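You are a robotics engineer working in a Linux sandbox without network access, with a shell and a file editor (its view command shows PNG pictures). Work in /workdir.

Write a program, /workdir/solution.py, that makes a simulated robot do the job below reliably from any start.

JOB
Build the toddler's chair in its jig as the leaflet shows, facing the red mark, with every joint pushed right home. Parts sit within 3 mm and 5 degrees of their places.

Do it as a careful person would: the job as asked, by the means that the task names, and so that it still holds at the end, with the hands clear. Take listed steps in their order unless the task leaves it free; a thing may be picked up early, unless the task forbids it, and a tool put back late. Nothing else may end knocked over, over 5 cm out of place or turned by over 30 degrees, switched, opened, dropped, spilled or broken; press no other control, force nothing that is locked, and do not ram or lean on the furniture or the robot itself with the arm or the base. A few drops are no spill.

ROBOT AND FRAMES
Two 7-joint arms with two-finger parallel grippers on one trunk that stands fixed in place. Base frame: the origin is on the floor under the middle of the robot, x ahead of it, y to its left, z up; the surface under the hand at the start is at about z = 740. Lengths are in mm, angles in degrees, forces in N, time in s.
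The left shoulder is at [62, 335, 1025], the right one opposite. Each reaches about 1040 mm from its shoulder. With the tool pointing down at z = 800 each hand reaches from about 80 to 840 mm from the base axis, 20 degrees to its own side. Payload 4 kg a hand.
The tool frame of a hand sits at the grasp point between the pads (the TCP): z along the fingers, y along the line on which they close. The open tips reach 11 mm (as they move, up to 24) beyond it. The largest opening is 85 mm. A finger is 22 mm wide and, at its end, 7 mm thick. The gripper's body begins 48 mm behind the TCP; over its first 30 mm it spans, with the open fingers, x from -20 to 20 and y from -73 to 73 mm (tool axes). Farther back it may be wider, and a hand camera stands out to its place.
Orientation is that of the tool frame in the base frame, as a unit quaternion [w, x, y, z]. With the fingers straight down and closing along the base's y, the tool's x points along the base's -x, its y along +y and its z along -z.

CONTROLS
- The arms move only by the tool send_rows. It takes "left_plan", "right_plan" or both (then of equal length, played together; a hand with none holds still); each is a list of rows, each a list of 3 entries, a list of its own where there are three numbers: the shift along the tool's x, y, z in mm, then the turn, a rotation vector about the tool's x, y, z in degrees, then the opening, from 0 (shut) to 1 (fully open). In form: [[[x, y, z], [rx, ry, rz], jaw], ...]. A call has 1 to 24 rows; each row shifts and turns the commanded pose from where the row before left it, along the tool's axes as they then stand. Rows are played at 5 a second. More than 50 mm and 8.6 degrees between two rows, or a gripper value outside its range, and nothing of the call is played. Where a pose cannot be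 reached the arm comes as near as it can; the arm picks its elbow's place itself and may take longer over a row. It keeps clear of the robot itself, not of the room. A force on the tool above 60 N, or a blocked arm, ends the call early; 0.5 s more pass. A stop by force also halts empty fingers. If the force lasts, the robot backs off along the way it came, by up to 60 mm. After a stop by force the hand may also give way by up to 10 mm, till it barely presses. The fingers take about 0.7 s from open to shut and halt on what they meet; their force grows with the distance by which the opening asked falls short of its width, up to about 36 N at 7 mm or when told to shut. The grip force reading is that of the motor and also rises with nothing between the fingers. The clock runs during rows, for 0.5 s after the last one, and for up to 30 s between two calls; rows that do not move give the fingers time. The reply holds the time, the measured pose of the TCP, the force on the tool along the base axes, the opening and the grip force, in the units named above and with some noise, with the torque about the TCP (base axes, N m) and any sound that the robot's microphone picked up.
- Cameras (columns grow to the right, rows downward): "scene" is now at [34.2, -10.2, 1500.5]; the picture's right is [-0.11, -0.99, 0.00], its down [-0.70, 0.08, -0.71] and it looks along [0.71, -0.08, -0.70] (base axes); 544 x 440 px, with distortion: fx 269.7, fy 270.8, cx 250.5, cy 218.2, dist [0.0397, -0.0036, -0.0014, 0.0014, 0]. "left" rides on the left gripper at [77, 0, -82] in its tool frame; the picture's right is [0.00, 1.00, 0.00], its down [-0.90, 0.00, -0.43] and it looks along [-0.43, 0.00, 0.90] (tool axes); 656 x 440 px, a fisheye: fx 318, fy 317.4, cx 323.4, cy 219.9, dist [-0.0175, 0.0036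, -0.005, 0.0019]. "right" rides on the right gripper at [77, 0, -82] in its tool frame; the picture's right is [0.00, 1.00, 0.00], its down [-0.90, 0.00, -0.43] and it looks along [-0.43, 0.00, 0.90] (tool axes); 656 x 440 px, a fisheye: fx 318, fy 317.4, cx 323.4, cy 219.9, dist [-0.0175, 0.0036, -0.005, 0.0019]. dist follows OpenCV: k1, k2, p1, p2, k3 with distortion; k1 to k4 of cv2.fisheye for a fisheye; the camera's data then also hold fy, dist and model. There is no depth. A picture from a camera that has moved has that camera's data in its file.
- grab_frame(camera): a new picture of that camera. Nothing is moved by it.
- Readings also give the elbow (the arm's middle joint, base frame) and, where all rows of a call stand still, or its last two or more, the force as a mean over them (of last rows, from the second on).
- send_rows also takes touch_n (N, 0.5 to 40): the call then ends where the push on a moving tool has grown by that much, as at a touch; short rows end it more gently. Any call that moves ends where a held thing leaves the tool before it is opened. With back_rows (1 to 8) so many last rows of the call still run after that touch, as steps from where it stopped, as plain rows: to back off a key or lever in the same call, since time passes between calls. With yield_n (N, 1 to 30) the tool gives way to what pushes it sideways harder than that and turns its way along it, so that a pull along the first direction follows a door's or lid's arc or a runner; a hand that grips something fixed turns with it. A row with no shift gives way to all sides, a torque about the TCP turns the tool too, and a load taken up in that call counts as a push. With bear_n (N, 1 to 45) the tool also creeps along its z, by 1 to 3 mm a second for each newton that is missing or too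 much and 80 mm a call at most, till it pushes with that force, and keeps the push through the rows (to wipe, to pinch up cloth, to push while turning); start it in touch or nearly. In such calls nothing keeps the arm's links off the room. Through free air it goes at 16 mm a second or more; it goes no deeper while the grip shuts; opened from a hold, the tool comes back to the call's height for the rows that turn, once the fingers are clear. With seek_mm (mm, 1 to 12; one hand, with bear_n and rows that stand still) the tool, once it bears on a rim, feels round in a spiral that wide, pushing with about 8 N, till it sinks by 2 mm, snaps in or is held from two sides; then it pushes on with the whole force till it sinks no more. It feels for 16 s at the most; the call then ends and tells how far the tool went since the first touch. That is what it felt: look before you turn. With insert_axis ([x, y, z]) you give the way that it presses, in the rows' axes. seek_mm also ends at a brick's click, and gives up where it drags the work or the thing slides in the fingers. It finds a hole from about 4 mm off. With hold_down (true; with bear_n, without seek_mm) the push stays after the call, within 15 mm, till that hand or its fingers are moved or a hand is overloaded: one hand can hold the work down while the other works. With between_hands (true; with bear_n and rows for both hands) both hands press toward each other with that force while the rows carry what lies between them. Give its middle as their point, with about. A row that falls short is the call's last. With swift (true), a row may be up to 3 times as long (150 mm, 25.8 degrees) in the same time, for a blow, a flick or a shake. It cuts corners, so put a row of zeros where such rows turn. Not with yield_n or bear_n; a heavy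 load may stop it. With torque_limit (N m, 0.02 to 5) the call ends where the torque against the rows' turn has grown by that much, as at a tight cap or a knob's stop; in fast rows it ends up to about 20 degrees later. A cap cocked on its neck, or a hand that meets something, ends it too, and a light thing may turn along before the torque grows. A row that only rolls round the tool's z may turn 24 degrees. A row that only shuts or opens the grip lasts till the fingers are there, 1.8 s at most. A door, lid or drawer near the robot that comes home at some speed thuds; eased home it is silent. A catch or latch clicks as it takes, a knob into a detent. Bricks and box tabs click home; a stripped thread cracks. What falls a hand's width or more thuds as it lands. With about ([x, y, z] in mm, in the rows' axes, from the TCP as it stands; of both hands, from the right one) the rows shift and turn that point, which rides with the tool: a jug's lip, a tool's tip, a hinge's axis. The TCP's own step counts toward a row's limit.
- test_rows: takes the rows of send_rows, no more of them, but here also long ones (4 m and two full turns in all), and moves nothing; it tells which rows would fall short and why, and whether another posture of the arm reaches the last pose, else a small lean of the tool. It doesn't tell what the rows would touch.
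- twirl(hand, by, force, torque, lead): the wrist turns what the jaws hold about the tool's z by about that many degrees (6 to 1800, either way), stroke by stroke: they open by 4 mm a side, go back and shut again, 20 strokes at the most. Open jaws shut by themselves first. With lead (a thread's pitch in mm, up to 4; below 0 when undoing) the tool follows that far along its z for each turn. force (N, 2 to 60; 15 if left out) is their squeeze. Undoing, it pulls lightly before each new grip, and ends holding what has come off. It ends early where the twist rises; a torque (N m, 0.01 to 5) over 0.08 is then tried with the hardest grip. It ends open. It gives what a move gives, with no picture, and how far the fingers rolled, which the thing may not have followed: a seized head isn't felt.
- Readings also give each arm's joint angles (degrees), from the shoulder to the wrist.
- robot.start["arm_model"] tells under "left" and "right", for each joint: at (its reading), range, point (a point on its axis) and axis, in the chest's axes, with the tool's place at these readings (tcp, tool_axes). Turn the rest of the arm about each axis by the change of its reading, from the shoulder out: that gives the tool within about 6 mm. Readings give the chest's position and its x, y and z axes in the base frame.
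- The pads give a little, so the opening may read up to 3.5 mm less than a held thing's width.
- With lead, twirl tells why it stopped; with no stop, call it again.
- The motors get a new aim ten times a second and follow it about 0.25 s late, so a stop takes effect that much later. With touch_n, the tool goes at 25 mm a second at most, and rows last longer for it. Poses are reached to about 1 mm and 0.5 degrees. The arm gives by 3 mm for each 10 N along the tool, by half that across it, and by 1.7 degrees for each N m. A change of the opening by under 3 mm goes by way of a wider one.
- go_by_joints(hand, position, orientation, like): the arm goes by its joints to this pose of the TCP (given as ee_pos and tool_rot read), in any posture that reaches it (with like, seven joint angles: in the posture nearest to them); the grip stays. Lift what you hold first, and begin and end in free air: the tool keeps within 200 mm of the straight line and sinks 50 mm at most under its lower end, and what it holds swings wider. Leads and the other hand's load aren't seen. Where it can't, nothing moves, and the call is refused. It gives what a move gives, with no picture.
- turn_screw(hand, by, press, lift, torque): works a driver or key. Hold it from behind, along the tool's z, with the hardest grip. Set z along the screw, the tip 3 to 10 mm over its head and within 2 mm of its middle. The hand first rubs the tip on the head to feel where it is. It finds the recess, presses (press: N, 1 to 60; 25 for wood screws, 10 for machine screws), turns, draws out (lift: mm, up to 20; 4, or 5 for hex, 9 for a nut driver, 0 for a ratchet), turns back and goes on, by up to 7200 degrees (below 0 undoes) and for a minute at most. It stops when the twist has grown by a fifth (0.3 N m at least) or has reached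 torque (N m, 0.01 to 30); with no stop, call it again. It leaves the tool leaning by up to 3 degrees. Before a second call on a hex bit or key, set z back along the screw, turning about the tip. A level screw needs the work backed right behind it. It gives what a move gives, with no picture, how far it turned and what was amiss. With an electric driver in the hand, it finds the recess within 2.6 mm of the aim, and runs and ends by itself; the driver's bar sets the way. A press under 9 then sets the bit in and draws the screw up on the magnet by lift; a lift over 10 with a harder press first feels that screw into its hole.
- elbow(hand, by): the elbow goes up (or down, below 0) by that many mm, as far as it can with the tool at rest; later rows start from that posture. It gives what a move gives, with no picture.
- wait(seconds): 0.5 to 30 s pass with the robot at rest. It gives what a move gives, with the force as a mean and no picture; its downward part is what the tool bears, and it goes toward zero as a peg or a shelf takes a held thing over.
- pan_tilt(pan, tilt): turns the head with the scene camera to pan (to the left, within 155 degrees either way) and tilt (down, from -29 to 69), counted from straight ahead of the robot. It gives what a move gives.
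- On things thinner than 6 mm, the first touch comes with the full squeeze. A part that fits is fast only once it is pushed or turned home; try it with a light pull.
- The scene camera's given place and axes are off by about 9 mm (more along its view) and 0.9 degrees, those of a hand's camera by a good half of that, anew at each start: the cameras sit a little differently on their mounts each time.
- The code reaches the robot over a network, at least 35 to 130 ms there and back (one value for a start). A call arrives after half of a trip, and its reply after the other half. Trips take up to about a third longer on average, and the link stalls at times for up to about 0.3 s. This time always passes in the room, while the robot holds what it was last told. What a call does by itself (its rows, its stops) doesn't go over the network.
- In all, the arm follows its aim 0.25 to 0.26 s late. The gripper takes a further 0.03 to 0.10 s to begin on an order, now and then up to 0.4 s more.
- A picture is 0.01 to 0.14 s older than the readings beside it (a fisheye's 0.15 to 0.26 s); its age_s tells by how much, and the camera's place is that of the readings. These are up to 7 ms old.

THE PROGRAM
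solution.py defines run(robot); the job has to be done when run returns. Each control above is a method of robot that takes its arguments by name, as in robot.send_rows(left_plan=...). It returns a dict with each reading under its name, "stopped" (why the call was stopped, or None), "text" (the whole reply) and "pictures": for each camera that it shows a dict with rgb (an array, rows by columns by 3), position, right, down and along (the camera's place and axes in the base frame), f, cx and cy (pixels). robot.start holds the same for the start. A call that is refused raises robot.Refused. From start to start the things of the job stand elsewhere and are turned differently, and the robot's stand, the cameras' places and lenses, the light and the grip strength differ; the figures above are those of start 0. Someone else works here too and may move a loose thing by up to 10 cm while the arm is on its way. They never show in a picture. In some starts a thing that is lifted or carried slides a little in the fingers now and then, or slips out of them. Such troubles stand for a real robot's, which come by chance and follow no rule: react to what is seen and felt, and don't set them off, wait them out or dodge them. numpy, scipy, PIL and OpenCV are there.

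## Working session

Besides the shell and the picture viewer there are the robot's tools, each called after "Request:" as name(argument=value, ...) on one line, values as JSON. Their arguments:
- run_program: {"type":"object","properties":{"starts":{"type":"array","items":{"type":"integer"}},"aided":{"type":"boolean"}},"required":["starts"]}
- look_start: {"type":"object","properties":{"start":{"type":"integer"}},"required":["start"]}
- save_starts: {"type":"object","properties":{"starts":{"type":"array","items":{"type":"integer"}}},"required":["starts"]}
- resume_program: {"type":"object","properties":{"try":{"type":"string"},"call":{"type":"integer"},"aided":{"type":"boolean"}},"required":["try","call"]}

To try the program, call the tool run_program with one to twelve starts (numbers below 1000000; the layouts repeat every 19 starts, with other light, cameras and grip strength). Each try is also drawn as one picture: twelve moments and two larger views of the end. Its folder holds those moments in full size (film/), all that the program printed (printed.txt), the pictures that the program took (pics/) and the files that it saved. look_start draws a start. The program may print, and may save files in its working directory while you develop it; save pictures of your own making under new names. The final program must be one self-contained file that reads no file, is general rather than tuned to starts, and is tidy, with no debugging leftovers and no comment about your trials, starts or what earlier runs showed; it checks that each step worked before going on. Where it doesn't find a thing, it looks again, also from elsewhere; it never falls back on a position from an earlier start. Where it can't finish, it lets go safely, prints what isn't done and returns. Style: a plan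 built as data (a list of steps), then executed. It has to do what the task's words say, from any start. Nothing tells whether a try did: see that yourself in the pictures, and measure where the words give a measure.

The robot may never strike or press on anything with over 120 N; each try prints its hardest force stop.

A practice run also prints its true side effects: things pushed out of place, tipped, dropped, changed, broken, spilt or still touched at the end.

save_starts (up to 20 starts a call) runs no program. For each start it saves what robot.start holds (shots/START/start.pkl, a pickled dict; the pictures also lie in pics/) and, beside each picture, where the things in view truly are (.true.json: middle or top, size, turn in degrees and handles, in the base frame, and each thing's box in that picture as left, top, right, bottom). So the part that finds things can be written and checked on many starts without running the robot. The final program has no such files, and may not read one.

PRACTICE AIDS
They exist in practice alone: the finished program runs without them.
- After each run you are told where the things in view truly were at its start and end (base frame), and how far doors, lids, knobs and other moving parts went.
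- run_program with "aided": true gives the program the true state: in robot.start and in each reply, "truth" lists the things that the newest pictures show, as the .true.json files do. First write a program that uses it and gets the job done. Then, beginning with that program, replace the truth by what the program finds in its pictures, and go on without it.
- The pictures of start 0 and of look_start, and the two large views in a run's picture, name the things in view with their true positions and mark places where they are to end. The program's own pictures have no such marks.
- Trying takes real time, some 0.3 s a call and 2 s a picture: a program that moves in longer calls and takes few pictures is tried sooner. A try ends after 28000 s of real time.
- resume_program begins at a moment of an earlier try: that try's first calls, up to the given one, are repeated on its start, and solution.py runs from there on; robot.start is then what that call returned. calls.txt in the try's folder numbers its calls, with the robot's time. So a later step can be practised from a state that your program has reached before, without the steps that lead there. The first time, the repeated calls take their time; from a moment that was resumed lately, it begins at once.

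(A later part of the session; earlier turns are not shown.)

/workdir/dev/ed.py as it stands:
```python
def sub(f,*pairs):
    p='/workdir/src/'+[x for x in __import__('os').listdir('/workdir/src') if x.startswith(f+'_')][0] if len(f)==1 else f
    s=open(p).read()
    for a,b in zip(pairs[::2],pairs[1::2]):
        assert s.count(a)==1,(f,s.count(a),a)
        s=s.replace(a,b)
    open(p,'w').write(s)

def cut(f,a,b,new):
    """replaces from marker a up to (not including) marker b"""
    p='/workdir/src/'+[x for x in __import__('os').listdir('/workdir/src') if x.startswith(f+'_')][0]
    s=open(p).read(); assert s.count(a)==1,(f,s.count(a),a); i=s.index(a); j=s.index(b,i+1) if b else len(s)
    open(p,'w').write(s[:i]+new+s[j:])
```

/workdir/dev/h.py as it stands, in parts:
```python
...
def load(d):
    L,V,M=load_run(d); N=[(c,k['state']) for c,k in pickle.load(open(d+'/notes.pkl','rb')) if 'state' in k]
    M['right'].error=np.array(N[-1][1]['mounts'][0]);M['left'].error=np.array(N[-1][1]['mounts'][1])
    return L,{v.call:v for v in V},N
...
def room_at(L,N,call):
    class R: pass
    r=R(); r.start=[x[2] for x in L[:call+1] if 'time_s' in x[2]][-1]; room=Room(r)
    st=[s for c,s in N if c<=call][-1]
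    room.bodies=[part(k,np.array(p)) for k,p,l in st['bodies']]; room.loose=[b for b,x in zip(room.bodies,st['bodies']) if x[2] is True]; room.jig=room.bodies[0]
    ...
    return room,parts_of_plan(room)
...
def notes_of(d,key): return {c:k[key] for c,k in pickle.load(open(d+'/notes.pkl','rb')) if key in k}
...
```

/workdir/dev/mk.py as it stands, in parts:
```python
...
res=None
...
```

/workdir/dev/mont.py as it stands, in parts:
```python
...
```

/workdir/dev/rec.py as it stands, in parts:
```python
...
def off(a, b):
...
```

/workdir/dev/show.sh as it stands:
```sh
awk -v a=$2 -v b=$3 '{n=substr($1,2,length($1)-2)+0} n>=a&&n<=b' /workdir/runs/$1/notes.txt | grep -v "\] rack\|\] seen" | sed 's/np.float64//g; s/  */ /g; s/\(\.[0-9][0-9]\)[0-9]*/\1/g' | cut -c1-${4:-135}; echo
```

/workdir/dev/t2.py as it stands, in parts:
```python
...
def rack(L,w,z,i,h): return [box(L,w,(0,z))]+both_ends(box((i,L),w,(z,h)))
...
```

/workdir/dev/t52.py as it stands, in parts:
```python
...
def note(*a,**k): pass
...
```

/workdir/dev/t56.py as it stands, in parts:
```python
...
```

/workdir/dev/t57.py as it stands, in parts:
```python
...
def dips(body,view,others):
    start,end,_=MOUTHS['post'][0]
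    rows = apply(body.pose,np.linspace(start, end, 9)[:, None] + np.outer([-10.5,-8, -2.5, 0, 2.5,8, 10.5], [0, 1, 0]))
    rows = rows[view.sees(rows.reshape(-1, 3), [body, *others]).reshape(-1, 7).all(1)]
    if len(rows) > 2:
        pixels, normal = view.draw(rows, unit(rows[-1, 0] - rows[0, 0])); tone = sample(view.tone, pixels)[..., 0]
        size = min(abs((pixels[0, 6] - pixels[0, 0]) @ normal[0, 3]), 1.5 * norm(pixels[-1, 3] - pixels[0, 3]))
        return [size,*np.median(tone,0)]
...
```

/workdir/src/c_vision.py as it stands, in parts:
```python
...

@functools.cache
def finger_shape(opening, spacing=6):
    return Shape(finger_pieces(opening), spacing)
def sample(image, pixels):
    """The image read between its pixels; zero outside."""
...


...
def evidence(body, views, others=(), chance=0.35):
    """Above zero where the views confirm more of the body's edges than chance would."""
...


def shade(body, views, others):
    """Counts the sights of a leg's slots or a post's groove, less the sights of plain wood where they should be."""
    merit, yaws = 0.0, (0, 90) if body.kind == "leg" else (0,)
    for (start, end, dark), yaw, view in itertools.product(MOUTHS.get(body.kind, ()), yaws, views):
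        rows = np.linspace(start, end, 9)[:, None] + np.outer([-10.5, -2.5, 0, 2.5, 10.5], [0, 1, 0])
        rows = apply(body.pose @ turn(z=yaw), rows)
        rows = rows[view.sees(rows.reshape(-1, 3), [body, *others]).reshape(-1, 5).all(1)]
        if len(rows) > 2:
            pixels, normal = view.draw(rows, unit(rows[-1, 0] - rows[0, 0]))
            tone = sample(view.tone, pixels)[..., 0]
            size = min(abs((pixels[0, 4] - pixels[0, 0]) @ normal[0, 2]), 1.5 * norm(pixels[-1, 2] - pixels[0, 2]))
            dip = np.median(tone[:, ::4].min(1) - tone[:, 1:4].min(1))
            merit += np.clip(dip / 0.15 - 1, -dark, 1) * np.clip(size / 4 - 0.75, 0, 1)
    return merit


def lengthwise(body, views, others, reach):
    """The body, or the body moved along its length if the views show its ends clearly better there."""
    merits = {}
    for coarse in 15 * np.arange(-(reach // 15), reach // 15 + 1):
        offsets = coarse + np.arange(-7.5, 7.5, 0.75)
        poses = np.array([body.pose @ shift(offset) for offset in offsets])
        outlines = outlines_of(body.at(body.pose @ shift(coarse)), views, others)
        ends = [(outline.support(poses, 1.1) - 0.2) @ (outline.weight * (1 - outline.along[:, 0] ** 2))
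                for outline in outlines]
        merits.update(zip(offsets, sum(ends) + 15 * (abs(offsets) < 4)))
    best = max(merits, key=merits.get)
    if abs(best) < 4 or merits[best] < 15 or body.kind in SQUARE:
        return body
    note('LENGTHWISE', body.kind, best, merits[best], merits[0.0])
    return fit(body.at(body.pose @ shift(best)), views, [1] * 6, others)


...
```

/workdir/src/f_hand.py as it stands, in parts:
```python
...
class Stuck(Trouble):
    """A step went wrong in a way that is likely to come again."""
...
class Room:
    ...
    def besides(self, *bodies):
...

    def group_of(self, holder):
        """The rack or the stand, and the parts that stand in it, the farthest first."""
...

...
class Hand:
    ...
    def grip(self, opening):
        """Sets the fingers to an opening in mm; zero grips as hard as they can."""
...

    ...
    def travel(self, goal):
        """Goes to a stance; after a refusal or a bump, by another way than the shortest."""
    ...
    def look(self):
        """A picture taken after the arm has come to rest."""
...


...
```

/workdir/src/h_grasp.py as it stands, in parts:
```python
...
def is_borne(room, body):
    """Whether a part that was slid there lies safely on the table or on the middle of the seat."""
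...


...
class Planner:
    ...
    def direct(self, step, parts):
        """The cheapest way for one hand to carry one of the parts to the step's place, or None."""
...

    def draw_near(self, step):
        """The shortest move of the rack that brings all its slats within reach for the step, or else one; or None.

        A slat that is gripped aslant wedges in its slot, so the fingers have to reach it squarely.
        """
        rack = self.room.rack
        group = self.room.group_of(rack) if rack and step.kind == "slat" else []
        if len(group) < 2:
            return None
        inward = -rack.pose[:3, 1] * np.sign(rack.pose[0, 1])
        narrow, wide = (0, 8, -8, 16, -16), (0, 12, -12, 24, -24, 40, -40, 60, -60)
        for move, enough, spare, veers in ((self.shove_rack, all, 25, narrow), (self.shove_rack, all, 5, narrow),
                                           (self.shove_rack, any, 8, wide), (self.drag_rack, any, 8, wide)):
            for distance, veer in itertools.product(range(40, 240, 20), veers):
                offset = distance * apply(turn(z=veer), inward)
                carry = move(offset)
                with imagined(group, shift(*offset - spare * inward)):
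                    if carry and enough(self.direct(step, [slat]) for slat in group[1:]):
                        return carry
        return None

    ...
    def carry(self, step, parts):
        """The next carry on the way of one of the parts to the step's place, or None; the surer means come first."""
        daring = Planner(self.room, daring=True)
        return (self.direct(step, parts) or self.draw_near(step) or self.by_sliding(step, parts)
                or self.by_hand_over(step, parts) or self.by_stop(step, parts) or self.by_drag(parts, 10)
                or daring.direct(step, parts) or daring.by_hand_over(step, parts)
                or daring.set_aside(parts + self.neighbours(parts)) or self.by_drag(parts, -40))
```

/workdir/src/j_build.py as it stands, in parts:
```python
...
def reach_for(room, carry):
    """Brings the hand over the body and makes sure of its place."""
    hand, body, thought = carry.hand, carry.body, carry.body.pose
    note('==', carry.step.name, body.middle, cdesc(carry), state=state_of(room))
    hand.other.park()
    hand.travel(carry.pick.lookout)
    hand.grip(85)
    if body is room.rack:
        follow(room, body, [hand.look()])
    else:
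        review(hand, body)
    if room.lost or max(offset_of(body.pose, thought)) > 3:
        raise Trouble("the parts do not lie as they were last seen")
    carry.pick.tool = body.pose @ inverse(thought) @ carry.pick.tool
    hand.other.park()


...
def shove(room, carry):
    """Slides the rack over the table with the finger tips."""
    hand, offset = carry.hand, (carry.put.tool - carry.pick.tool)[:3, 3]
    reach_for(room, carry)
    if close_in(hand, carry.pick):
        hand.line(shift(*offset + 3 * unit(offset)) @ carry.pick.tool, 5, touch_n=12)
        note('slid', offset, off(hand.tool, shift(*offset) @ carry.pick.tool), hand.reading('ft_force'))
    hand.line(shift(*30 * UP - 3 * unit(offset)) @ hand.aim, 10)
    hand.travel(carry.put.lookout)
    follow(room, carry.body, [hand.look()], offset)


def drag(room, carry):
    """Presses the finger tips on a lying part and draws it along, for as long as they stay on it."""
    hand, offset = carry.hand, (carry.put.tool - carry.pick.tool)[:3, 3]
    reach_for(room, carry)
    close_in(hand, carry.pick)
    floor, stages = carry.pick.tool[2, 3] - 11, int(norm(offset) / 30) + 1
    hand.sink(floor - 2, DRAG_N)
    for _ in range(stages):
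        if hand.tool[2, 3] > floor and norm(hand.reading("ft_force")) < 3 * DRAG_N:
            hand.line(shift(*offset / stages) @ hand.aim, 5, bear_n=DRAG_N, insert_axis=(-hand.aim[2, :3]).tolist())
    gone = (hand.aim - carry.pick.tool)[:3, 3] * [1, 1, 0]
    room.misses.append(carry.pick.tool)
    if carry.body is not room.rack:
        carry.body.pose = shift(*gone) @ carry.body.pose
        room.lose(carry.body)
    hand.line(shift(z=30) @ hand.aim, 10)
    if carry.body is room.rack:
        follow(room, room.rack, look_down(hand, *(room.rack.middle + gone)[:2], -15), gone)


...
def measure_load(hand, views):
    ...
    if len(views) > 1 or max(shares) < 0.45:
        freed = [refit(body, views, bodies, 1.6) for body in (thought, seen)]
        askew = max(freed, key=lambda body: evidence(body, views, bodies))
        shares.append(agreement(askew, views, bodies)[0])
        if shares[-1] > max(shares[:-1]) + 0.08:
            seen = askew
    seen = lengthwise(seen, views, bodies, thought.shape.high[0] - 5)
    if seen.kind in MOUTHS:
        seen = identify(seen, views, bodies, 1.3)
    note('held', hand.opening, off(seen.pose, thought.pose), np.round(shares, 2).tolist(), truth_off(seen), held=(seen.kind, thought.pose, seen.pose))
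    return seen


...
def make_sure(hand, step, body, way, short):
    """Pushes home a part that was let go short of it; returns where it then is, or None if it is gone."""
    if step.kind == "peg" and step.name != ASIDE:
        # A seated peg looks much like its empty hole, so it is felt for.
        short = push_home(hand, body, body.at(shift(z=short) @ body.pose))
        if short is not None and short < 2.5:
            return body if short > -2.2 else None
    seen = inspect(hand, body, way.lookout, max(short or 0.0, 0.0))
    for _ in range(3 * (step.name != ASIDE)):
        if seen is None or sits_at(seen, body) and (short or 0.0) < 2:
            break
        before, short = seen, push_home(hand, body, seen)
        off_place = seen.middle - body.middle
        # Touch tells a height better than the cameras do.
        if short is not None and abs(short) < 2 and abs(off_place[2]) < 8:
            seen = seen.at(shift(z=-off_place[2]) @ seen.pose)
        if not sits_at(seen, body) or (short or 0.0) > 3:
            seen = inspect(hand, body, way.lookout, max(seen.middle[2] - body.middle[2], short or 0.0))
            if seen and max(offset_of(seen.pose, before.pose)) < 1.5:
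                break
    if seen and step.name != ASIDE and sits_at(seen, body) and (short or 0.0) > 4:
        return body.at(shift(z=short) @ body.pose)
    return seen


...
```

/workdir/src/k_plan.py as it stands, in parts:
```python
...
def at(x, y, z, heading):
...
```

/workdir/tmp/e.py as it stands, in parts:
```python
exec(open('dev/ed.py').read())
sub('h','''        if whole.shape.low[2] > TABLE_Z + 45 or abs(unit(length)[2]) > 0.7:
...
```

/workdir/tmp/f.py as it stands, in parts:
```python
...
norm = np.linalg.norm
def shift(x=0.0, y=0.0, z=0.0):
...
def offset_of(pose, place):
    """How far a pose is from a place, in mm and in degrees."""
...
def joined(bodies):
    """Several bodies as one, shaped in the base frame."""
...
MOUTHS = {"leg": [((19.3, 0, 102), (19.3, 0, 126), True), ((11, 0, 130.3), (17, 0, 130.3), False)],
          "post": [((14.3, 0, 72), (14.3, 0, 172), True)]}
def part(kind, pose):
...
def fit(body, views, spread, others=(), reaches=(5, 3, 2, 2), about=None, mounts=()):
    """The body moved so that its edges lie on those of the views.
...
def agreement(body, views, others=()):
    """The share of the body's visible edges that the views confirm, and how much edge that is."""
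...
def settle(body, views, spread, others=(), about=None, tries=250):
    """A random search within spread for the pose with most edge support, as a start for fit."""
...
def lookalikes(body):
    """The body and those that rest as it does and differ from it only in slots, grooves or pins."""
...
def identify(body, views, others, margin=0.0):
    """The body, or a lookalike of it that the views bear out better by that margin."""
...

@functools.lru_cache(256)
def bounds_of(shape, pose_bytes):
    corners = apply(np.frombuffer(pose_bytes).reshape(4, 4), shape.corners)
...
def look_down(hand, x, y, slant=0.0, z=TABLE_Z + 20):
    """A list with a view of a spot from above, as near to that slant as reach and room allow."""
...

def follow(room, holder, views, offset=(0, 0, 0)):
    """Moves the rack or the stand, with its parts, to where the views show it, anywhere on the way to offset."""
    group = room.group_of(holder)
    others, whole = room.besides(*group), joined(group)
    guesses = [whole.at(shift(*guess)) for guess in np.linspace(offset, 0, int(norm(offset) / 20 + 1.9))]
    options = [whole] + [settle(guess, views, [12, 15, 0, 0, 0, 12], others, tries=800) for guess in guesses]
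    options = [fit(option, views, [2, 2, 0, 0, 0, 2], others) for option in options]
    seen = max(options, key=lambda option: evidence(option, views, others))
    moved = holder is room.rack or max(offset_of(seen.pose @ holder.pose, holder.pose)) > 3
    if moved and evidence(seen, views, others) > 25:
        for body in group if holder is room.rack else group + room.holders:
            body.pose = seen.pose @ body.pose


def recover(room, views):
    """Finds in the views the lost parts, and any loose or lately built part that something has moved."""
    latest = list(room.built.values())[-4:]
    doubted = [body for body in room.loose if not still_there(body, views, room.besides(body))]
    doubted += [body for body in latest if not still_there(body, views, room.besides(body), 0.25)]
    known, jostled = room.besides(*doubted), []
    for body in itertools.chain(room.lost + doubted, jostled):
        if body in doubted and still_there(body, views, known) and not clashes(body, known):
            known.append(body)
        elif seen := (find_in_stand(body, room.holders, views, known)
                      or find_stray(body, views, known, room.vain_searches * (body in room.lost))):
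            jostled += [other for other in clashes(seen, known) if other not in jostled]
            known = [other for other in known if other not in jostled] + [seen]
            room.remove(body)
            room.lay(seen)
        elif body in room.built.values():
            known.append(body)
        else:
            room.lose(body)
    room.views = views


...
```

```bash
cd /workdir && cat dev/h.py dev/rec.py; cp -r src tmp/src_bak8
```

```text
import glob,pickle,time,sys,os
for f in sorted(glob.glob('/workdir/src/[a-y]_*.py')): exec(compile(open(f).read(),f,'exec'))
exec(open('/workdir/dev/mont.py').read())
np.set_printoptions(precision=2,suppress=True,linewidth=160)
def tool_of(r,h):
    q=r[h+'_tool_rot'];T=shift(*r[h+'_ee_pos']);T[:3,:3]=Rotation.from_quat([*q[1:],q[0]]).as_matrix();return T
def load_views(path,mounts):
    V=[];last=None
    for n,kw,r in pickle.load(open(path,'rb')):
        if 'time_s' in r: last=r
        if n=='start': continue
        for c,p in r.get('pictures',{}).items():
            if c=='scene': continue
            v=View(p,mounts[c],tool_of(last,c),last[c+'_opening']); v.hand=c; v.reading=last; v.truth=r.get('truth'); V.append(v)
    return V
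def overlay(v,bodies,zoom=3,crop=True,others=(),size=None):
    im=cv2.resize(v.rgb,None,fx=zoom,fy=zoom,interpolation=cv2.INTER_CUBIC);A=[]
    for b in bodies:
        o=Outline(v,b,[x for x in [*bodies,*others] if x is not b])
        if not len(o.points): continue
        px,_=o.drawn(b.pose);px=(px+.5)*zoom-.5;A.append(px)
        for p,c in zip(px,o.contour): cv2.circle(im,(int(round(p[0])),int(round(p[1]))),1 if zoom>1.5 else 0,(0,255,255) if c else (255,0,255),-1)
    if crop and A:
        A=np.vstack(A);lo=np.maximum(A.min(0)-8*zoom,0).astype(int);hi=(A.max(0)+8*zoom).astype(int);im=im[lo[1]:hi[1],lo[0]:hi[0]]
        if im.shape[0]>im.shape[1]: im=np.rot90(im)
    if size:
        k=min(size[0]/im.shape[1],size[1]/im.shape[0]); im=cv2.resize(np.ascontiguousarray(im),None,fx=k,fy=k,interpolation=cv2.INTER_AREA)
    return im
def B(kind,x,y,z,yaw): return Body(kind,SHAPES[kind],shift(x,y,z)@turn(z=yaw))
def desc(b): return f"{b.kind} {b.pose[:3,3]} yaw {np.degrees(np.arctan2(b.pose[1,0],b.pose[0,0])):.2f} lean {lean_of(b.pose):.2f}"
def dimfit(make,d0,pose,views,others=(),spread=(3,3,0,0,0,2),its=4):
    """fits dimensions by moving the sampled edge points with the nearest corners"""
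    from scipy.optimize import minimize
    d=np.array(d0,float);b=Body('x',Shape(make(*d)),pose)
    def sc(d,b):
        bb=Body('x',Shape(make(*d)),b.pose);bb=fit(bb,views,spread,others,reaches=(2,2));return agreement(bb,views,others)[0],bb
    best,b=sc(d,b)
    for st in (1,0.5,0.25)[:its]:
        for i in range(len(d)):
            for sg in (1,-1):
                moved=False
                while True:
                    e=d.copy();e[i]+=sg*st;s,bb=sc(e,b)
                    if s>best: best,b,d,moved=s,bb,e,True
                    else: break
                if moved: break
    print('dims',d,'score',round(best,3),desc(b));return b
import json
NAMES={'slotted leg':'leg','plain rail':'plain rail','pinned rail':'pinned rail','seat board':'board','square peg':'peg','grooved post':'post'}
def truth_bodies(things): return [B(NAMES[t['name']],*t['centre'][:2],t['foot_top_z'][0],t['yaw']) for t in things]
def start_truth(s):
    seen={}
    for f in glob.glob(f'/workdir/shots/{s}/pics/*.true.json'):
        for t in json.load(open(f))['things']: seen[(t['name'],tuple(t['centre']))]=t
    return truth_bodies(seen.values())
def start_views(s):
    st=pickle.load(open(f'/workdir/shots/{s}/start.pkl','rb'))
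    return [View(st['pictures'][h],Mount(),tool_of(st,h),85) for h in ('left','right')]
def load_run(d,mounts=None):
    """log, views (each with .call) of a recorded try"""
    mounts=mounts or {'left':Mount(),'right':Mount()}
    L=pickle.load(open(d+'/log.pkl','rb'));files={c:sorted(glob.glob(f'{d}/pics/*_{c}.png'),key=lambda f:int(os.path.basename(f).split('_')[0])) for c in ('left','right','scene')}
    V=[]
    for i,(n,kw,r) in enumerate(L):
        if 'time_s' in r: last=r
        for c,p in r.get('pictures',{}).items():
            f=files[c].pop(0)
            if c=='scene': continue
            p=dict(p,rgb=cv2.imread(f)[...,::-1].copy())
            v=View(p,mounts[c],tool_of(last,c),min(85,max(0,last[c+'_opening']))); v.hand=c; v.reading=last; v.truth=r.get('truth'); v.call=i; v.tool=tool_of(last,c); V.append(v)
    return L,V,mounts
def load_cal(s):
    cal=pickle.load(open('/workdir/tmp/cal.pkl','rb'))
    d=[d for d in cal if d.endswith(f'start{s}')][0]
    L,V,M=load_run('/workdir/'+d)
    for h in M: M[h].error=cal[d][1][h]
    return L,V,Body('jig',SHAPES['jig'],cal[d][0])
DEBUG=False
def fake_room(s):
    class R: pass
    r=R(); r.start=pickle.load(open(f'/workdir/shots/{s}/start.pkl','rb')); room=Room(r)
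    room.bodies=[part(k,p) for k,p in pickle.load(open(f'/workdir/tmp/kit{s}.pkl','rb'))]
    room.jig=jig=room.bodies[0]; T=start_truth(s)
    if s in (6,14): room.bodies=[b for b in room.bodies if b.kind!='leaflet']+[part('leaflet',jig.pose@shift(280,200))]
    for b in room.bodies:
        if b.kind=='post': b.pose=min(T,key=lambda x:norm(x.middle-b.middle)).pose
    room.loose=[b for b in room.bodies if b.kind in HOLDS]
    return room,parts_of_plan(room)
def cdesc(c): return f"{c.hand.name[0]} s{slant_of(c.pick.tool):.0f}/{slant_of(c.put.tool):.0f} r{c.skew[0]},{c.skew[1]}" + (f" g{c.grasp.cost} e{c.put.tool[2,3]-(c.step.place@c.grasp.pose)[2,3]:.0f}" if c.grasp else str((c.put.tool-c.pick.tool)[:3,3]))
def plan_view(bodies,k=0.5,marks=()):
    im=np.full((int(850*k),int(1300*k),3),255,np.uint8)
    P=lambda p:np.stack([(600-p[...,1])*k,(1130-p[...,0])*k],-1).astype(np.int32)
    for b in bodies:
        for pc in b.shape.pieces: cv2.polylines(im,[cv2.convexHull(P(apply(b.pose,pc)))],True,(200,100,0) if b.kind in HOLDS else (0,0,160),1)
    for sd in (1,-1): cv2.circle(im,tuple(map(int,P(shoulder_of(sd)))),int(728*k),(0,200,0),1)
    for m in marks: cv2.circle(im,tuple(map(int,P(np.array(m)))),5,(255,0,0),-1)
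    return im
def load(d):
    L,V,M=load_run(d); N=[(c,k['state']) for c,k in pickle.load(open(d+'/notes.pkl','rb')) if 'state' in k]
    M['right'].error=np.array(N[-1][1]['mounts'][0]);M['left'].error=np.array(N[-1][1]['mounts'][1])
    return L,{v.call:v for v in V},N
NAMES.update({'ladder slat':'slat','arched top rail':'top rail'})
def room_at(L,N,call):
    class R: pass
    r=R(); r.start=[x[2] for x in L[:call+1] if 'time_s' in x[2]][-1]; room=Room(r)
    st=[s for c,s in N if c<=call][-1]
    room.bodies=[part(k,np.array(p)) for k,p,l in st['bodies']]; room.loose=[b for b,x in zip(room.bodies,st['bodies']) if x[2] is True]; room.jig=room.bodies[0]
    for h,m in zip(room.hands,st['mounts']): h.mount.error=np.array(m)
    room.built={n:room.bodies[i] for n,i in st.get('built',{}).items()}; room.holders=[part(k,np.array(p)) for k,p in st.get('holders',[])]; room.rack=next((b for b in room.bodies if b.kind=='rack'),None)
    return room,parts_of_plan(room)
def note(*a,**k): print(*a)
def off(a, b): return np.r_[a[:3, 3] - b[:3, 3], b[:3,:3] @ turn_of(inverse(b) @ a)]
exec(open('/workdir/dev/relief.py').read())
def drop_case(n,kinds=None):
    global STATES
    if 'STATES' not in globals(): STATES=pickle.load(open('/workdir/tmp/states.pkl','rb'))
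    g=np.random.default_rng(n); s=n%19; k=g.choice([i for i,st in enumerate(s for s in PLAN if isinstance(s,Step)) if not kinds or st.kind in kinds])
    room,steps=fake_room(s); bs,i,H=STATES[s][k]
    room.bodies=[part(a,p) for a,p,l in bs]; room.loose=[b for b,x in zip(room.bodies,bs) if x[2]]; room.jig=room.bodies[0]; room.holders=[part(*h) for h in H]
    room.built=dict(enumerate(b for b in room.besides(*room.loose) if b.kind in HOLDS))
    b=room.bodies[i]; st=steps[k]; room.remove(b); R=Relief(room.bodies,2000)
    while True:
        share=0 if g.random()<0.5 else g.random()
        xy=(b.middle+share*(part(st.kind,st.place).middle-b.middle))[:2]+g.normal(0,70 if b.kind in SQUARE else 35,2)
        yaw=g.uniform(0,360) if b.kind in SQUARE else np.degrees(np.arctan2(b.pose[1,0],b.pose[0,0]))+g.normal(0,20)
        roll=0 if b.kind=='board' or 'rail' in b.kind and g.random()<0.4 else g.choice([90,-90])
        att=turn(z=yaw)@turn(x=roll)@turn(z=90*g.integers(4)*(b.kind in SQUARE))
        c=resting(b.kind,att,TABLE_Z); c.pose=shift(*xy)@c.pose; d=R.rest(c)
        tilt=norm(turn_of(inverse(c.pose)@d.pose))
        if tilt<(30 if b.kind!='peg' else 22) and xy[0]>room.jig.middle[0]-170 and d.middle[2]<935: break
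    room.lay(d); return room,st,d,tilt
def notes_of(d,key): return {c:k[key] for c,k in pickle.load(open(d+'/notes.pkl','rb')) if key in k}
def calls(L,a,b):
    for i in range(a,b+1):
        n,kw,r=L[i]; h=kw.get('hand') or kw.get('camera') or ('left' if 'left_plan' in kw else 'right')
        if 'time_s' in r and n!='grab_frame': print(i,n[:7],h[0],round(r['time_s']),np.round(r[h+'_ee_pos']),'F',r[h+'_ft_force'],'T',r[h+'_torque'],'op',r[h+'_opening'],(r['stopped'] or '')[:70],r.get('heard') or '')
def load_pics(d):
    M={'left':Mount(),'right':Mount()}; V={}
    for f in sorted(glob.glob(d+'/pics/*t.png'),key=lambda f:int(os.path.basename(f).split('_')[0])):
        n,h=os.path.basename(f)[:-4].split('_'); p=json.load(open(f[:-3]+'json')); p['rgb']=cv2.imread(f)[...,::-1].copy()
        c=shift(*p['position']); c[:3,:3]=Rotation.from_matrix(np.transpose([p['right'],p['down'],p['along']])).as_matrix()
        V[int(n)+(h=='left' and n=='000')]=View(p,M[h],c@inverse(CAMERA),85)
    return V
def resurvey(V):
    views=list(V.values())[:17]; jig=find_jig(views[:2]); jig=calibrate(jig,views[:11]); kit=find_kit(views[:11],jig); jig=calibrate(jig,views)
    class R: pass
    r=R(); r.start=pickle.load(open('/workdir/shots/0/start.pkl','rb')); room=Room(r)
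    room.bodies=[jig,find_wall(views,jig),*kit]; room.jig=jig; room.loose=[b for b in kit if b.kind in HOLDS]; room.rack=kit[-1]; room.rack_home=room.rack.pose
    return room,parts_of_plan(room)
def build_to(room,steps,name,near=()):
    near=list(near)
    for s in steps:
        if s.name==name: return s
        c=[b for b in room.loose if b.kind==s.kind]; p=near.pop(0) if near else (0,0); b=min(c,key=lambda b:norm(b.middle[:2]-p))
        room.loose.remove(b); b.pose=s.place; room.built[s.name]=b


import pickle, time, traceback
_run = run
class _Rec:
    def __init__(s, robot):
        s._r=robot; s.start=robot.start; s.Refused=robot.Refused; s.log=[('start',{},s.lean(robot.start))]; s.t=0; s.by=collections.Counter()
    def lean(s,r):
        r=dict(r); r['pictures']={c:{k:v for k,v in p.items() if k!='rgb'} for c,p in r.get('pictures',{}).items()}; return r
    def __getattr__(s,n):
        def f(**kw):
            t=time.time(); r=getattr(s._r,n)(**kw); s.t+=time.time()-t; s.by[n]+=time.time()-t; s.log.append((n,kw,s.lean(r))); return r
        return f
NOTES=[]; LOG=open('notes.txt','w')
def note(*a, **k):
    if a:
        print(f'[{len(REC.log)-1}]', *a, file=LOG, flush=True)
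        if a[0].startswith('TROUBLE'): print(f'[{len(REC.log)-1}]', *a)
    if k: NOTES.append((len(REC.log)-1,k))
def run(robot):
    global REC
    np.set_printoptions(precision=1,suppress=True,linewidth=160)
    REC=_Rec(robot); t=time.time()
    try: _run(REC)
    except Exception: print(traceback.format_exc(limit=-3)); print(traceback.format_exc(),file=LOG,flush=True)
    finally:
        pickle.dump(REC.log,open('log.pkl','wb')); pickle.dump(NOTES,open('notes.pkl','wb'))
        print('real',round(time.time()-t),{k:round(v) for k,v in REC.by.items()},'cpu',round(time.process_time()),'MB',__import__('resource').getrusage(0).ru_maxrss//1000,file=LOG,flush=True)

def off(a, b):
    return np.r_[a[:3, 3] - b[:3, 3], b[:3,:3] @ turn_of(inverse(b) @ a)]
def truth_off(body):
    T = [r['truth'] for n, kw, r in REC.log if r.get('truth')]
    T = [t for t in (T[-1] if T else []) if body.kind.split()[0] in t['name']]
    if not T: return ''
    t = min(T, key=lambda t: norm(t['centre'] - body.middle))
    return f"true {t['centre'] - body.middle} tilt {t['tilt']}"
def cdesc(c): return f"{c.hand.name[0]} s{slant_of(c.pick.tool):.0f}/{slant_of(c.put.tool):.0f} r{c.skew[0]},{c.skew[1]}" + (f" g{c.grasp.cost} e{c.put.tool[2,3]-(c.step.place@c.grasp.pose)[2,3]:.0f}" if c.grasp else str((c.put.tool-c.pick.tool)[:3,3]))
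def state_of(room):
    return dict(bodies=[(b.kind, b.pose.tolist(), b in room.loose) for b in room.bodies], mounts=[h.mount.error.tolist() for h in room.hands], built={n: room.bodies.index(b) for n, b in room.built.items()}, lost=[(b.kind, b.pose.tolist()) for b in room.lost], holders=[(b.kind, b.pose.tolist()) for b in room.holders], rack_home=room.rack and room.rack_home.tolist())
def start(room):
    if not RESUME: return survey(room)
    room.bodies = [part(k, np.array(p)) for k, p, l in RESUME['bodies']]
    room.loose = [b for b, x in zip(room.bodies, RESUME['bodies']) if x[2]]
    room.jig = room.bodies[0]
    room.built = {n: room.bodies[i] for n, i in RESUME['built'].items()} if 'built' in RESUME else dict(zip([s.name for s in PLAN], [b for b in room.besides(*room.loose) if b.kind in HOLDS]))
    room.lost, room.holders = ([part(k, np.array(p)) for k, p in RESUME.get(key, [])] for key in ('lost', 'holders'))
    room.rack = next(b for b in room.bodies if b.kind == 'rack'); room.rack_home = np.array(RESUME.get('rack_home', room.rack.pose))
    for h, m in zip(room.hands, RESUME['mounts']): h.mount.error = np.array(m)

_swing = Hand.swing
_rng = np.random.default_rng()
def _torture(self, stance):
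    if self.load and _rng.random() < TORTURE * min(1, norm(stance.tool[:3, 3] - self.tool[:3, 3]) / 400):
        mid = self.joints + _rng.random() * (stance.joints - self.joints)
        tool = arm_at(self.side, mid)[0]
        if tool[0, 3] > self.room.jig.middle[0] - 60 - 60 * (self.load.kind not in SQUARE):
            with contextlib.suppress(Refused): _swing(self, Stance(tool, mid))
            fallen, self.load = self.held, None
            self.grip(min(85, self.opening + 7)); self.grip(0)
            note('let fall', fallen.kind, fallen.middle)
            raise Slipped(fallen)
    _swing(self, stance)
Hand.swing = _torture
_carry = Planner.carry
def _forced(self, step, parts):
    return (PASS and _rng.random() < PASS and self.direct(step, parts) and self.by_hand_over(step, parts)) or _carry(self, step, parts)
Planner.carry = _forced
_let_go = let_go
def let_go(hand, step, way):
    if 'B' in HOOKS and step.play:
        out = np.sign(step.place[0, 3] - hand.room.jig.middle[0]); m = hand.held.middle
        by = np.array([out * _rng.uniform(-3, 8), _rng.choice([-1, 1]) * _rng.choice([5, 9, 11, 18, 35, 55]), 0]); yaw = _rng.uniform(-2, 2)
        note('misplaced by', by, yaw)
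        hand.line(shift(*m + by) @ turn(z=yaw) @ shift(*-m) @ hand.aim, 5)
    return _let_go(hand, step, way)
_shove_rack = Planner.shove_rack
Planner.shove_rack = lambda self, offset: None if 'R' in HOOKS else _shove_rack(self, offset)
```

```bash
cd /workdir && export OMP_NUM_THREADS=1 && python - <<'E'
exec(open('dev/ed.py').read())
import re
old=open('src/c_vision.py').read(); i=old.index('def shade'); open('tmp/shade_old.py','w').write(old[i:old.index('def lengthwise')].replace('def shade','def shade_old'))
sub('c','np.outer([-10.5, -2.5, 0, 2.5, 10.5], [0, 1, 0])','np.outer([-10.5, -8, -2.5, 0, 2.5, 8, 10.5], [0, 1, 0])',
 '.reshape(-1, 5).all(1)]','.reshape(-1, 7).all(1)]',
'''            tone = sample(view.tone, pixels)[..., 0]
            size = min(abs((pixels[0, 4] - pixels[0, 0]) @ normal[0, 2]), 1.5 * norm(pixels[-1, 2] - pixels[0, 2]))
            dip = np.median(tone[:, ::4].min(1) - tone[:, 1:4].min(1))
            merit += np.clip(dip / 0.15 - 1, -dark, 1) * np.clip(size / 4 - 0.75, 0, 1)
''','''            light = np.log(np.exp(sample(view.tone, pixels)[..., 0] / 1.5) - 45)
            size = min(abs((pixels[0, 6] - pixels[0, 0]) @ normal[0, 3]), 1.5 * norm(pixels[-1, 3] - pixels[0, 3]))
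            dip = np.median(np.minimum(light[:, :2].max(1), light[:, 5:].max(1)) - light[:, 2:5].min(1))
            merit += np.clip(dip / 0.11 - 1, -dark, 1) * np.clip(size / 4 - 0.75, 0, 1)
''')
sub('e','''@functools.cache
def probes_of''','''@functools.lru_cache(256)
def probes_of''')
E
cat > dev/t58.py <<'E'
exec(open('dev/h.py').read()); exec(open('tmp/shade_old.py').read())
new=shade
def margin(b,vs,K):
    out=[]
    E=[evidence(o,vs,K)/(150 if b.kind=='post' else 25) for o in lookalikes(b)]
    for f in (shade_old,new):
        m=[f(o,vs,K)+e for o,e in zip(lookalikes(b),E)]; out.append(m[0]-max(m[1:]))
    return out
R=collections.defaultdict(list)
for d in sorted(glob.glob('runs/03[136]_*')+glob.glob('runs/029*'))[int(sys.argv[1])::2]:
    L,V,N=load(d); H=notes_of(d,'held'); PL=notes_of(d,'placed')
    room,steps=room_at(L,N,N[0][0]); vs=[V[k] for k in V if k<=N[0][0]][:11]
    for b in room.loose:
        if b.kind in MOUTHS: R['survey',b.kind].append((*margin(b,vs,room.besides(b)),d,0))
    for name,S in (('held',H),('placed',PL)):
        for c,(kind,a,p) in S.items():
            if kind in MOUTHS:
                room,steps=room_at(L,N,c); k=max(x for x in V if x<=c)
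                K=[x for x in room.bodies if x not in room.loose]
                R[name,kind].append((*margin(part(kind,p),[V[k]],K),d,c))
for k,v in R.items():
    a=np.array([x[:2] for x in v]); print(k,len(a),'old',np.percentile(a[:,0],[0,5,25,50]),'new',np.percentile(a[:,1],[0,5,25,50]),[(round(x[0],1),round(x[1],1),x[2][5:],x[3]) for x in v if x[1]<-0.3])
E
python dev/t56.py; (python dev/t58.py 0 > tmp/o0 2>&1 & python dev/t58.py 1 > tmp/o1 2>&1; wait); cat tmp/o0 tmp/o1 | sed 's/np.float64//g'
```

```text
43 [([0, 0, -1], 0.0, np.float64(0.4)), ([0, -1, 0], 0.0, np.float64(0.4)), ([0, 0, 1], np.float64(-0.9), np.float64(0.3)), ([0, 1, 0], np.float64(0.0), np.float64(0.5))] 0.76
46 [([0, 0, -1], 0.0, np.float64(0.4)), ([0, -1, 0], 0.0, np.float64(0.4)), ([0, 0, 1], np.float64(-1.0), np.float64(0.4)), ([0, 1, 0], np.float64(-0.6), np.float64(0.3))] 0.73
49 [([0, 0, -1], 0.0, np.float64(0.4)), ([0, -1, 0], 0.0, np.float64(0.4)), ([0, 0, 1], np.float64(-1.0), np.float64(0.3)), ([0, 1, 0], 0.0, np.float64(0.4))] 0.8
52 [([0, 0, -1], 0.0, np.float64(0.6)), ([0, -1, 0], np.float64(-0.1), np.float64(0.6)), ([0, 0, 1], np.float64(-0.8), np.float64(0.5)), ([0, 1, 0], 0.0, np.float64(0.6))] 0.8
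56 [([0, 0, -1], 0.0, np.float64(0.5)), ([0, -1, 0], 0.0, np.float64(0.5)), ([0, 0, 1], np.float64(-0.9), np.float64(0.3)), ([0, 1, 0], 0.0, np.float64(0.5))] 0.71
62 [([0, 0, -1], 0.0, np.float64(0.5)), ([0, -1, 0], 0.0, np.float64(0.5)), ([0, 0, 1], np.float64(-1.0), np.float64(0.4)), ([0, 1, 0], np.float64(-1.0), np.float64(0.4))] 0.66
67 [([0, 0, -1], 0.0, np.float64(0.8)), ([0, -1, 0], np.float64(1.0), np.float64(0.8)), ([0, 0, 1], np.float64(-0.8), np.float64(0.6)), ([0, 1, 0], 0.0, np.float64(0.8))] 0.76
70 [([0, 0, -1], 0.0, np.float64(0.4)), ([0, -1, 0], 0.0, np.float64(0.4)), ([0, 0, 1], np.float64(-1.0), np.float64(0.3)), ([0, 1, 0], np.float64(-1.0), np.float64(0.4))] 0.61
86 [([0, -1, 0], 0.0, np.float64(0.7)), ([1, 0, 0], 0.0, np.float64(0.7)), ([0, 1, 0], np.float64(-1.0), np.float64(0.3)), ([-1, 0, 0], 0.0, np.float64(0.7))] 0.79
89 [([0, -1, 0], np.float64(-1.0), np.float64(0.6)), ([1, 0, 0], 0.0, np.float64(0.7)), ([0, 1, 0], 0.0, np.float64(0.7)), ([-1, 0, 0], np.float64(-0.9), np.float64(0.6))] 0.6
104 [([0, -1, 0], 0.0, np.float64(0.1)), ([1, 0, 0], 0.0, np.float64(0.1)), ([0, 1, 0], np.float64(-0.9), np.float64(-0.0)), ([-1, 0, 0], 0.0, np.float64(0.1))] 0.41
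('survey', 'post') 24 old [0.72 1.   1.66 2.75] new [0.72 1.   1.7  2.71] []
('survey', 'leg') 48 old [2.49 2.8  4.33 5.17] new [2.49 2.89 4.49 5.47] []
('held', 'leg') 56 old [-1.01  0.98  1.4   1.68] new [-0.3   0.92  1.44  1.65] [((-1.0), (-0.3), '029_start42', 270)]
('held', 'post') 28 old [-0.1  -0.06 -0.01  0.04] new [-0.1  -0.06 -0.01  0.04] []
('placed', 'leg') 49 old [0.2  0.41 0.68 1.57] new [0.2  0.41 0.78 1.56] []
('placed', 'post') 26 old [-0.01  0.01  0.04  0.06] new [-0.01  0.01  0.04  0.06] []
('survey', 'post') 24 old [0.96 1.01 1.48 2.78] new [0.86 1.   1.59 2.69] []
('survey', 'leg') 48 old [1.71 2.76 3.78 5.13] new [2.36 2.86 3.96 5.34] []
('held', 'leg') 50 old [-1.26  0.88  1.51  1.62] new [-1.26  0.73  1.42  1.59] [((-1.3), (-1.3), '031_start51', 239)]
('placed', 'leg') 49 old [-0.06  0.34  0.6   1.31] new [-0.06  0.34  0.6   1.26] []
('held', 'post') 28 old [-0.83 -0.04 -0.    0.01] new [-0.77 -0.04 -0.    0.01] [((-0.8), (-0.8), '029_start45', 700)]
('placed', 'post') 32 old [-0.01  0.    0.02  0.04] new [-0.01  0.    0.02  0.04] []
```

```bash
cd /workdir && grep -H "\] rack rack" runs/03*/notes.txt runs/029*/notes.txt runs/028*/notes.txt | sed 's/  */ /g; s/runs.//; s/.notes.txt//' | awk '$(NF-1)<90' | cut -c1-150 | head -60; grep -h "\] rack rack" runs/03[0-6]*/notes.txt runs/029*/notes.txt | wc -l; sh dev/show.sh 029_start45 690 712
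```

```text
033_start52:[974] rack rack [-1.2 -0.4 -0. 0. 0. 0.1] [0.5, 151.18] 22 16
033_start52:[1014] rack rack [-6. -6.2 -0. 0. 0. -0. ] [0.65, 282.26] 83 -32
033_start53:[760] rack rack [-0.1 -2.8 0. 0. 0. -0.1] [0.46, 210.51] 24 19
033_start56:[867] rack rack [-0.6 -1.5 0. 0. -0. 0. ] [0.6, 313.17] 79 64
033_start57:[688] rack rack [-1.2 -6.8 -0. 0. 0. -0.1] [0.56, 363.08] 76 -149
036_start61:[500] rack rack [ 4.9 0.7 0. 0. -0. 0.3] [0.48, 687.23] 89 -195
036_start70:[596] rack rack [ 6.5 -4. -0. -0. -0. 1.1] [0.51, 383.25] 62 -117
037_start60:[472] rack rack [ 67.7 101.7 -0. 0. -0. -13.6] [0.14, 642.64] -132 -182
037_start60:[476] rack rack [ 1.4 16.6 0. 0. -0. -13.5] [0.12, 900.85] -212 -243
037_start60:[484] rack rack [ 68. 103.3 -0. 0. -0. -13.7] [0.15, 634.12] -128 -180
037_start60:[488] rack rack [ 1.6 16.4 0. 0. -0. -13.2] [0.12, 899.99] -205 -241
037_start60:[496] rack rack [ 67.6 103.5 -0. 0. -0. -13.7] [0.15, 633.78] -128 -180
037_start60:[500] rack rack [ 1.5 16.5 0. 0. -0. -13.2] [0.12, 900.15] -208 -242
037_start60:[508] rack rack [ 67.6 103.4 -0. 0. -0. -13.6] [0.14, 632.97] -130 -184
037_start60:[512] rack rack [ 1.3 16.3 0. 0. -0. -13.2] [0.12, 901.36] -206 -241
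037_start60:[520] rack rack [ 68.2 100.5 -0. 0. -0. -13.7] [0.14, 639.99] -132 -182
037_start60:[524] rack rack [ 1.8 16.6 0. 0. -0. -13.1] [0.12, 899.43] -206 -242
037_start60:[532] rack rack [ 67.7 103.9 -0. 0. -0. -13.6] [0.15, 631.05] -127 -181
037_start60:[536] rack rack [ 1.2 16.2 0. 0. -0. -13.4] [0.12, 901.57] -207 -244
037_start60:[544] rack rack [ 67.5 104.5 -0. 0. -0. -13.5] [0.15, 629.46] -128 -182
037_start60:[548] rack rack [ 1.4 16. 0. 0. 0. -13.4] [0.12, 901.3] -209 -244
037_start60:[556] rack rack [ 68. 100.8 -0. 0. -0. -13.6] [0.14, 637.43] -131 -179
037_start60:[560] rack rack [ 1.7 16.5 0. 0. -0. -13.2] [0.12, 900.29] -204 -241
037_start60:[568] rack rack [ 68. 100.3 -0. 0. -0. -13.6] [0.15, 640.34] -130 -179
037_start60:[572] rack rack [ 2.1 16.5 0. 0. -0. -13.3] [0.13, 899.27] -201 -238
037_start60:[580] rack rack [ 67.8 103.1 -0. 0. -0. -13.7] [0.15, 628.61] -126 -181
037_start60:[584] rack rack [ 1.4 16.8 0. 0. -0. -13.3] [0.12, 900.74] -207 -241
037_start60:[592] rack rack [ 67.4 103.8 -0. -0. -0. -13.6] [0.15, 630.76] -129 -180
037_start60:[596] rack rack [ 1.3 16.6 0. -0. -0. -13.4] [0.12, 901.47] -206 -245
037_start60:[604] rack rack [ 68. 88.5 -0. -0. 0. -13.7] [0.15, 657.31] -131 -182
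037_start60:[608] rack rack [ 1.4 16. 0. 0. -0. -13.5] [0.12, 902.49] -210 -244
037_start60:[616] rack rack [ 67.3 104.3 -0. 0. -0. -13.5] [0.14, 633.54] -131 -181
037_start60:[620] rack rack [ 1.3 16.4 0. 0. -0. -13. ] [0.12, 900.93] -206 -243
037_start60:[628] rack rack [ 67.2 104. -0. 0. -0. -13.6] [0.14, 634.18] -131 -183
037_start60:[632] rack rack [ 1.5 16.3 0. 0. -0. -13.2] [0.12, 900.8] -203 -238
037_start60:[640] rack rack [ 67.8 89.3 -0. -0. 0. -13.7] [0.15, 656.74] -132 -182
037_start60:[644] rack rack [ 1.6 16. 0. -0. -0. -13.4] [0.12, 901.31] -207 -238
037_start60:[652] rack rack [ 67.7 103.4 -0. 0. -0. -13.6] [0.14, 631.81] -131 -184
037_start60:[656] rack rack [ 1.4 16.1 0. 0. -0. -13.4] [0.12, 898.54] -207 -242
037_start60:[664] rack rack [ 68. 88.8 -0. -0. 0. -13.7] [0.15, 657.42] -129 -181
037_start60:[668] rack rack [ 1.4 16.5 0. 0. -0. -13.1] [0.12, 900.8] -206 -244
037_start60:[676] rack rack [ 68.1 87.9 -0. -0. 0. -13.7] [0.15, 657.19] -131 -182
037_start60:[680] rack rack [ 1.5 16. 0. 0. -0. -13.2] [0.12, 900.97] -208 -242
037_start60:[688] rack rack [ 67.8 87.6 -0. -0. 0. -13.6] [0.15, 656.55] -129 -181
037_start60:[692] rack rack [ 1.7 16.5 0. 0. -0. -13.1] [0.12, 899.95] -208 -241
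037_start60:[700] rack rack [ 67.7 87.4 -0. -0. 0. -13.7] [0.15, 659.65] -132 -184
037_start60:[704] rack rack [ 1.4 15.8 0. 0. 0. -13.3] [0.12, 901.24] -205 -243
037_start60:[712] rack rack [ 67.5 104.1 -0. 0. -0. -13.6] [0.15, 633.72] -129 -180
037_start60:[716] rack rack [ 1.5 16.7 0. 0. -0. -13.4] [0.12, 900.51] -203 -241
037_start60:[724] rack rack [ 67.8 89.3 -0. -0. 0. -13.7] [0.15, 657.41] -133 -181
037_start60:[728] rack rack [ 1.5 16.4 0. 0. -0. -13.3] [0.12, 899.32] -206 -241
037_start60:[736] rack rack [ 67.9 103.7 -0. 0. -0. -13.6] [0.14, 632.69] -130 -180
037_start60:[740] rack rack [ 1.5 16.1 0. -0. -0. -13.1] [0.12, 902.58] -204 -241
037_start60:[748] rack rack [ 67.5 103.2 -0. 0. -0. -13.7] [0.14, 631.33] -130 -182
037_start60:[752] rack rack [ 1.4 16.2 0. 0. -0. -13.4] [0.12, 901.17] -206 -243
037_start60:[760] rack rack [ 67.7 104.4 -0. 0. -0. -13.6] [0.15, 630.23] -127 -180
037_start60:[764] rack rack [ 1.6 16.6 0. 0. -0. -13.2] [0.12, 899.52] -205 -240
037_start60:[772] rack rack [ 67.9 103.1 -0. 0. -0. -13.7] [0.14, 633.57] -130 -183
037_start60:[776] rack rack [ 1.5 16.1 0. 0. -0. -13.4] [0.12, 901.49] -208 -240
037_start60:[784] rack rack [ 68.1 88.3 -0. -0. 0. -13.6] [0.15, 656.94] -131 -179
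70
[695] held 29.2 [ 0.3 -1. -1. -0. -0.7 -0.4] [0.37, 0.41, 0.43, 0.43] true [ 9.8 -5.5 -17.9] tilt 73
[700] held 28.8 [ -5. -9.4 -21.7 3.3 6.2 -4.2] [0.27, 0.3, 0.32, 0.32, 0.43] true [14.3 -3.3 -9. ] tilt 73
[707] in True [-0.7 0.3 -1.6 -0. -0. -0.1] 0.0 (0, 0)
[709] == aside [ 499.8 -225.1 754. ] r s36/60 r20,0 g4 e0
```

```bash
cd /workdir && export OMP_NUM_THREADS=1 && python - <<'E'
exec(open('dev/ed.py').read())
cut('i','def follow(','def recover(','''def follow(room, holder, views, offset=(0, 0, 0)):
    """Moves the rack or the stand, with its parts, to where the views show it on the way to offset, if they do."""
    group = room.group_of(holder)
    others, whole = room.besides(*group), joined(group)
    guesses = [whole.at(shift(*guess)) for guess in np.linspace(offset, 0, int(norm(offset) / 20 + 1.9))]
    options = [whole] + [settle(guess, views, [12, 15, 0, 0, 0, 12], others, tries=800) for guess in guesses]
    options = [fit(option, views, [2, 2, 0, 0, 0, 2], others) for option in options]
    seen = max(options, key=lambda option: evidence(option, views, others))
    note('rack', holder.kind, off(seen.pose @ holder.pose, shift(*offset) @ holder.pose), np.round(agreement(seen, views, others), 2).tolist(), round(evidence(seen, views, others)), round(evidence(whole, views, others)))
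    shown = evidence(seen, views, others) > 25
    if shown and (holder is room.rack or max(offset_of(seen.pose @ holder.pose, holder.pose)) > 3):
        for body in group if holder is room.rack else group + room.holders:
            body.pose = seen.pose @ body.pose
    return shown


def find_rack(hand, offset=(0, 0, 0)):
    """Looks where the rack stands, which may be anywhere on the way to offset."""
    room, views = hand.room, [hand.look()]
    x, y, _ = room.rack.middle + offset
    for aside, slant in ((0, -15), (130, 0), (-130, 0)):
        if follow(room, room.rack, views, offset):
            return
        views += look_down(hand, x, y + aside, slant)
    recover(room, views)
    if not follow(room, room.rack, views, offset):
        raise Stuck("the rack is not where it should be")


''')
sub('j','''        follow(room, body, [hand.look()])
    else:''','''        find_rack(hand)
    else:''',
'''    follow(room, carry.body, [hand.look()], offset)
''','''    find_rack(hand, offset)
''',
'''        follow(room, room.rack, look_down(hand, *(room.rack.middle + gone)[:2], -15), gone)
''','''        hand.travel(carry.put.lookout)
        hand.grip(85)
        find_rack(hand, gone)
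''',
'''        seen = identify(seen, views, bodies, 1.3)''','''        seen = identify(seen, views, bodies, 0.8 if seen.kind == "post" and len(views) > 1 else 1.3)''',
'''        off_place = seen.middle - body.middle
''','''        if (short or 0.0) < -6:
            return None
        off_place = seen.middle - body.middle
''')
sub('h','''    def draw_near(self, step):''','''    def draw_near(self, step, parts):''',
'''        rack = self.room.rack
        group = self.room.group_of(rack) if rack and step.kind == "slat" else []
        if len(group) < 2:
            return None
''','''        rack = self.room.rack
        group = self.room.group_of(rack) if rack else []
        if not set(group) & set(parts):
            return None
''',
'''                    if carry and enough(self.direct(step, [slat]) for slat in group[1:]):''',
'''                    if carry and is_borne(self.room, rack) and enough(self.direct(step, [slat]) for slat in group[1:]):''',
'self.draw_near(step) or','self.draw_near(step, parts) or')
E
(python dev/t52.py 0 10 > tmp/o0 2>&1 & python dev/t52.py 10 19 > tmp/o1 2>&1; wait); cat tmp/o0 tmp/o1
```

```text
0 0 [580. -45.] [ 796. -272.] 0 0 r32 shove80 r0 r0 l0~ back 13 s
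1 1 [579.   5.] [ 812. -291.] 0 0 r13 shove120 r5 r0 l0~ back 17 s
2 2 [530.   5.] [ 754. -274.] 0 0 r0 r0 shove40 r0 l0 back 5 s
3 3 [630.   5.] [ 865. -221.] 0 0 shove220 r70 r32 r0 ASIDE l0 back 53 s
4 4 [530.   5.] [ 801. -243.] 0 0 r0 shove100 r0 r0 l0 back 7 s
5 5 [530. 105.] [ 765. -160.] 0 0 r32 shove80 r0 r0 l0 back 14 s
6 6 [580. -45.] [ 780. -315.] 0 0 r32 shove80 r0 r0 l0~ back 15 s
7 7 [530. 105.] [ 720. -136.] 0 0 r32 r0 r0 l0 8 s
8 8 [531.   5.] [ 706. -245.] 0 0 r0 r0 r0 l0 5 s
9 9 [530.   5.] [ 709. -262.] 0 0 r0 r0 r0 l0 5 s
10 10 [580.   5.] [ 851. -230.] 0 0 r32 r0 shove40 r0 l0~ back 8 s
11 11 [579.   5.] [ 787. -260.] 0 0 r32 r5 shove60 r0 l0~ back 9 s
12 12 [530. 105.] [ 723. -183.] 0 0 r32 r0 r0 l0 8 s
13 13 [580. 105.] [891. -62.] 0 0 r51 r46 shove60 r0 l0 back 5 s
14 14 [630.   5.] [ 829. -272.] 0 0 r70 shove120 r32 r0 ASIDE l0 back 37 s
15 15 [580. -45.] [ 820. -319.] 0 0 r13 shove120 r0 r0 l0~ back 14 s
16 16 [530.   5.] [ 715. -267.] 0 0 r0 r0 r0 l0 5 s
17 17 [530.   5.] [ 730. -265.] 0 0 r0 r0 r0 l0 4 s
18 18 [530.   5.] [ 707. -270.] 0 0 r0 r0 r0 l0 5 s
```

```bash
cd /workdir && HOOKS=BR python dev/mk.py && python -c "import ast;ast.parse(open('solution.py').read())" && tail -5 solution.py
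```

```text
TORTURE=0
PASS=0
HOOKS='BR'
RESUME=None
```

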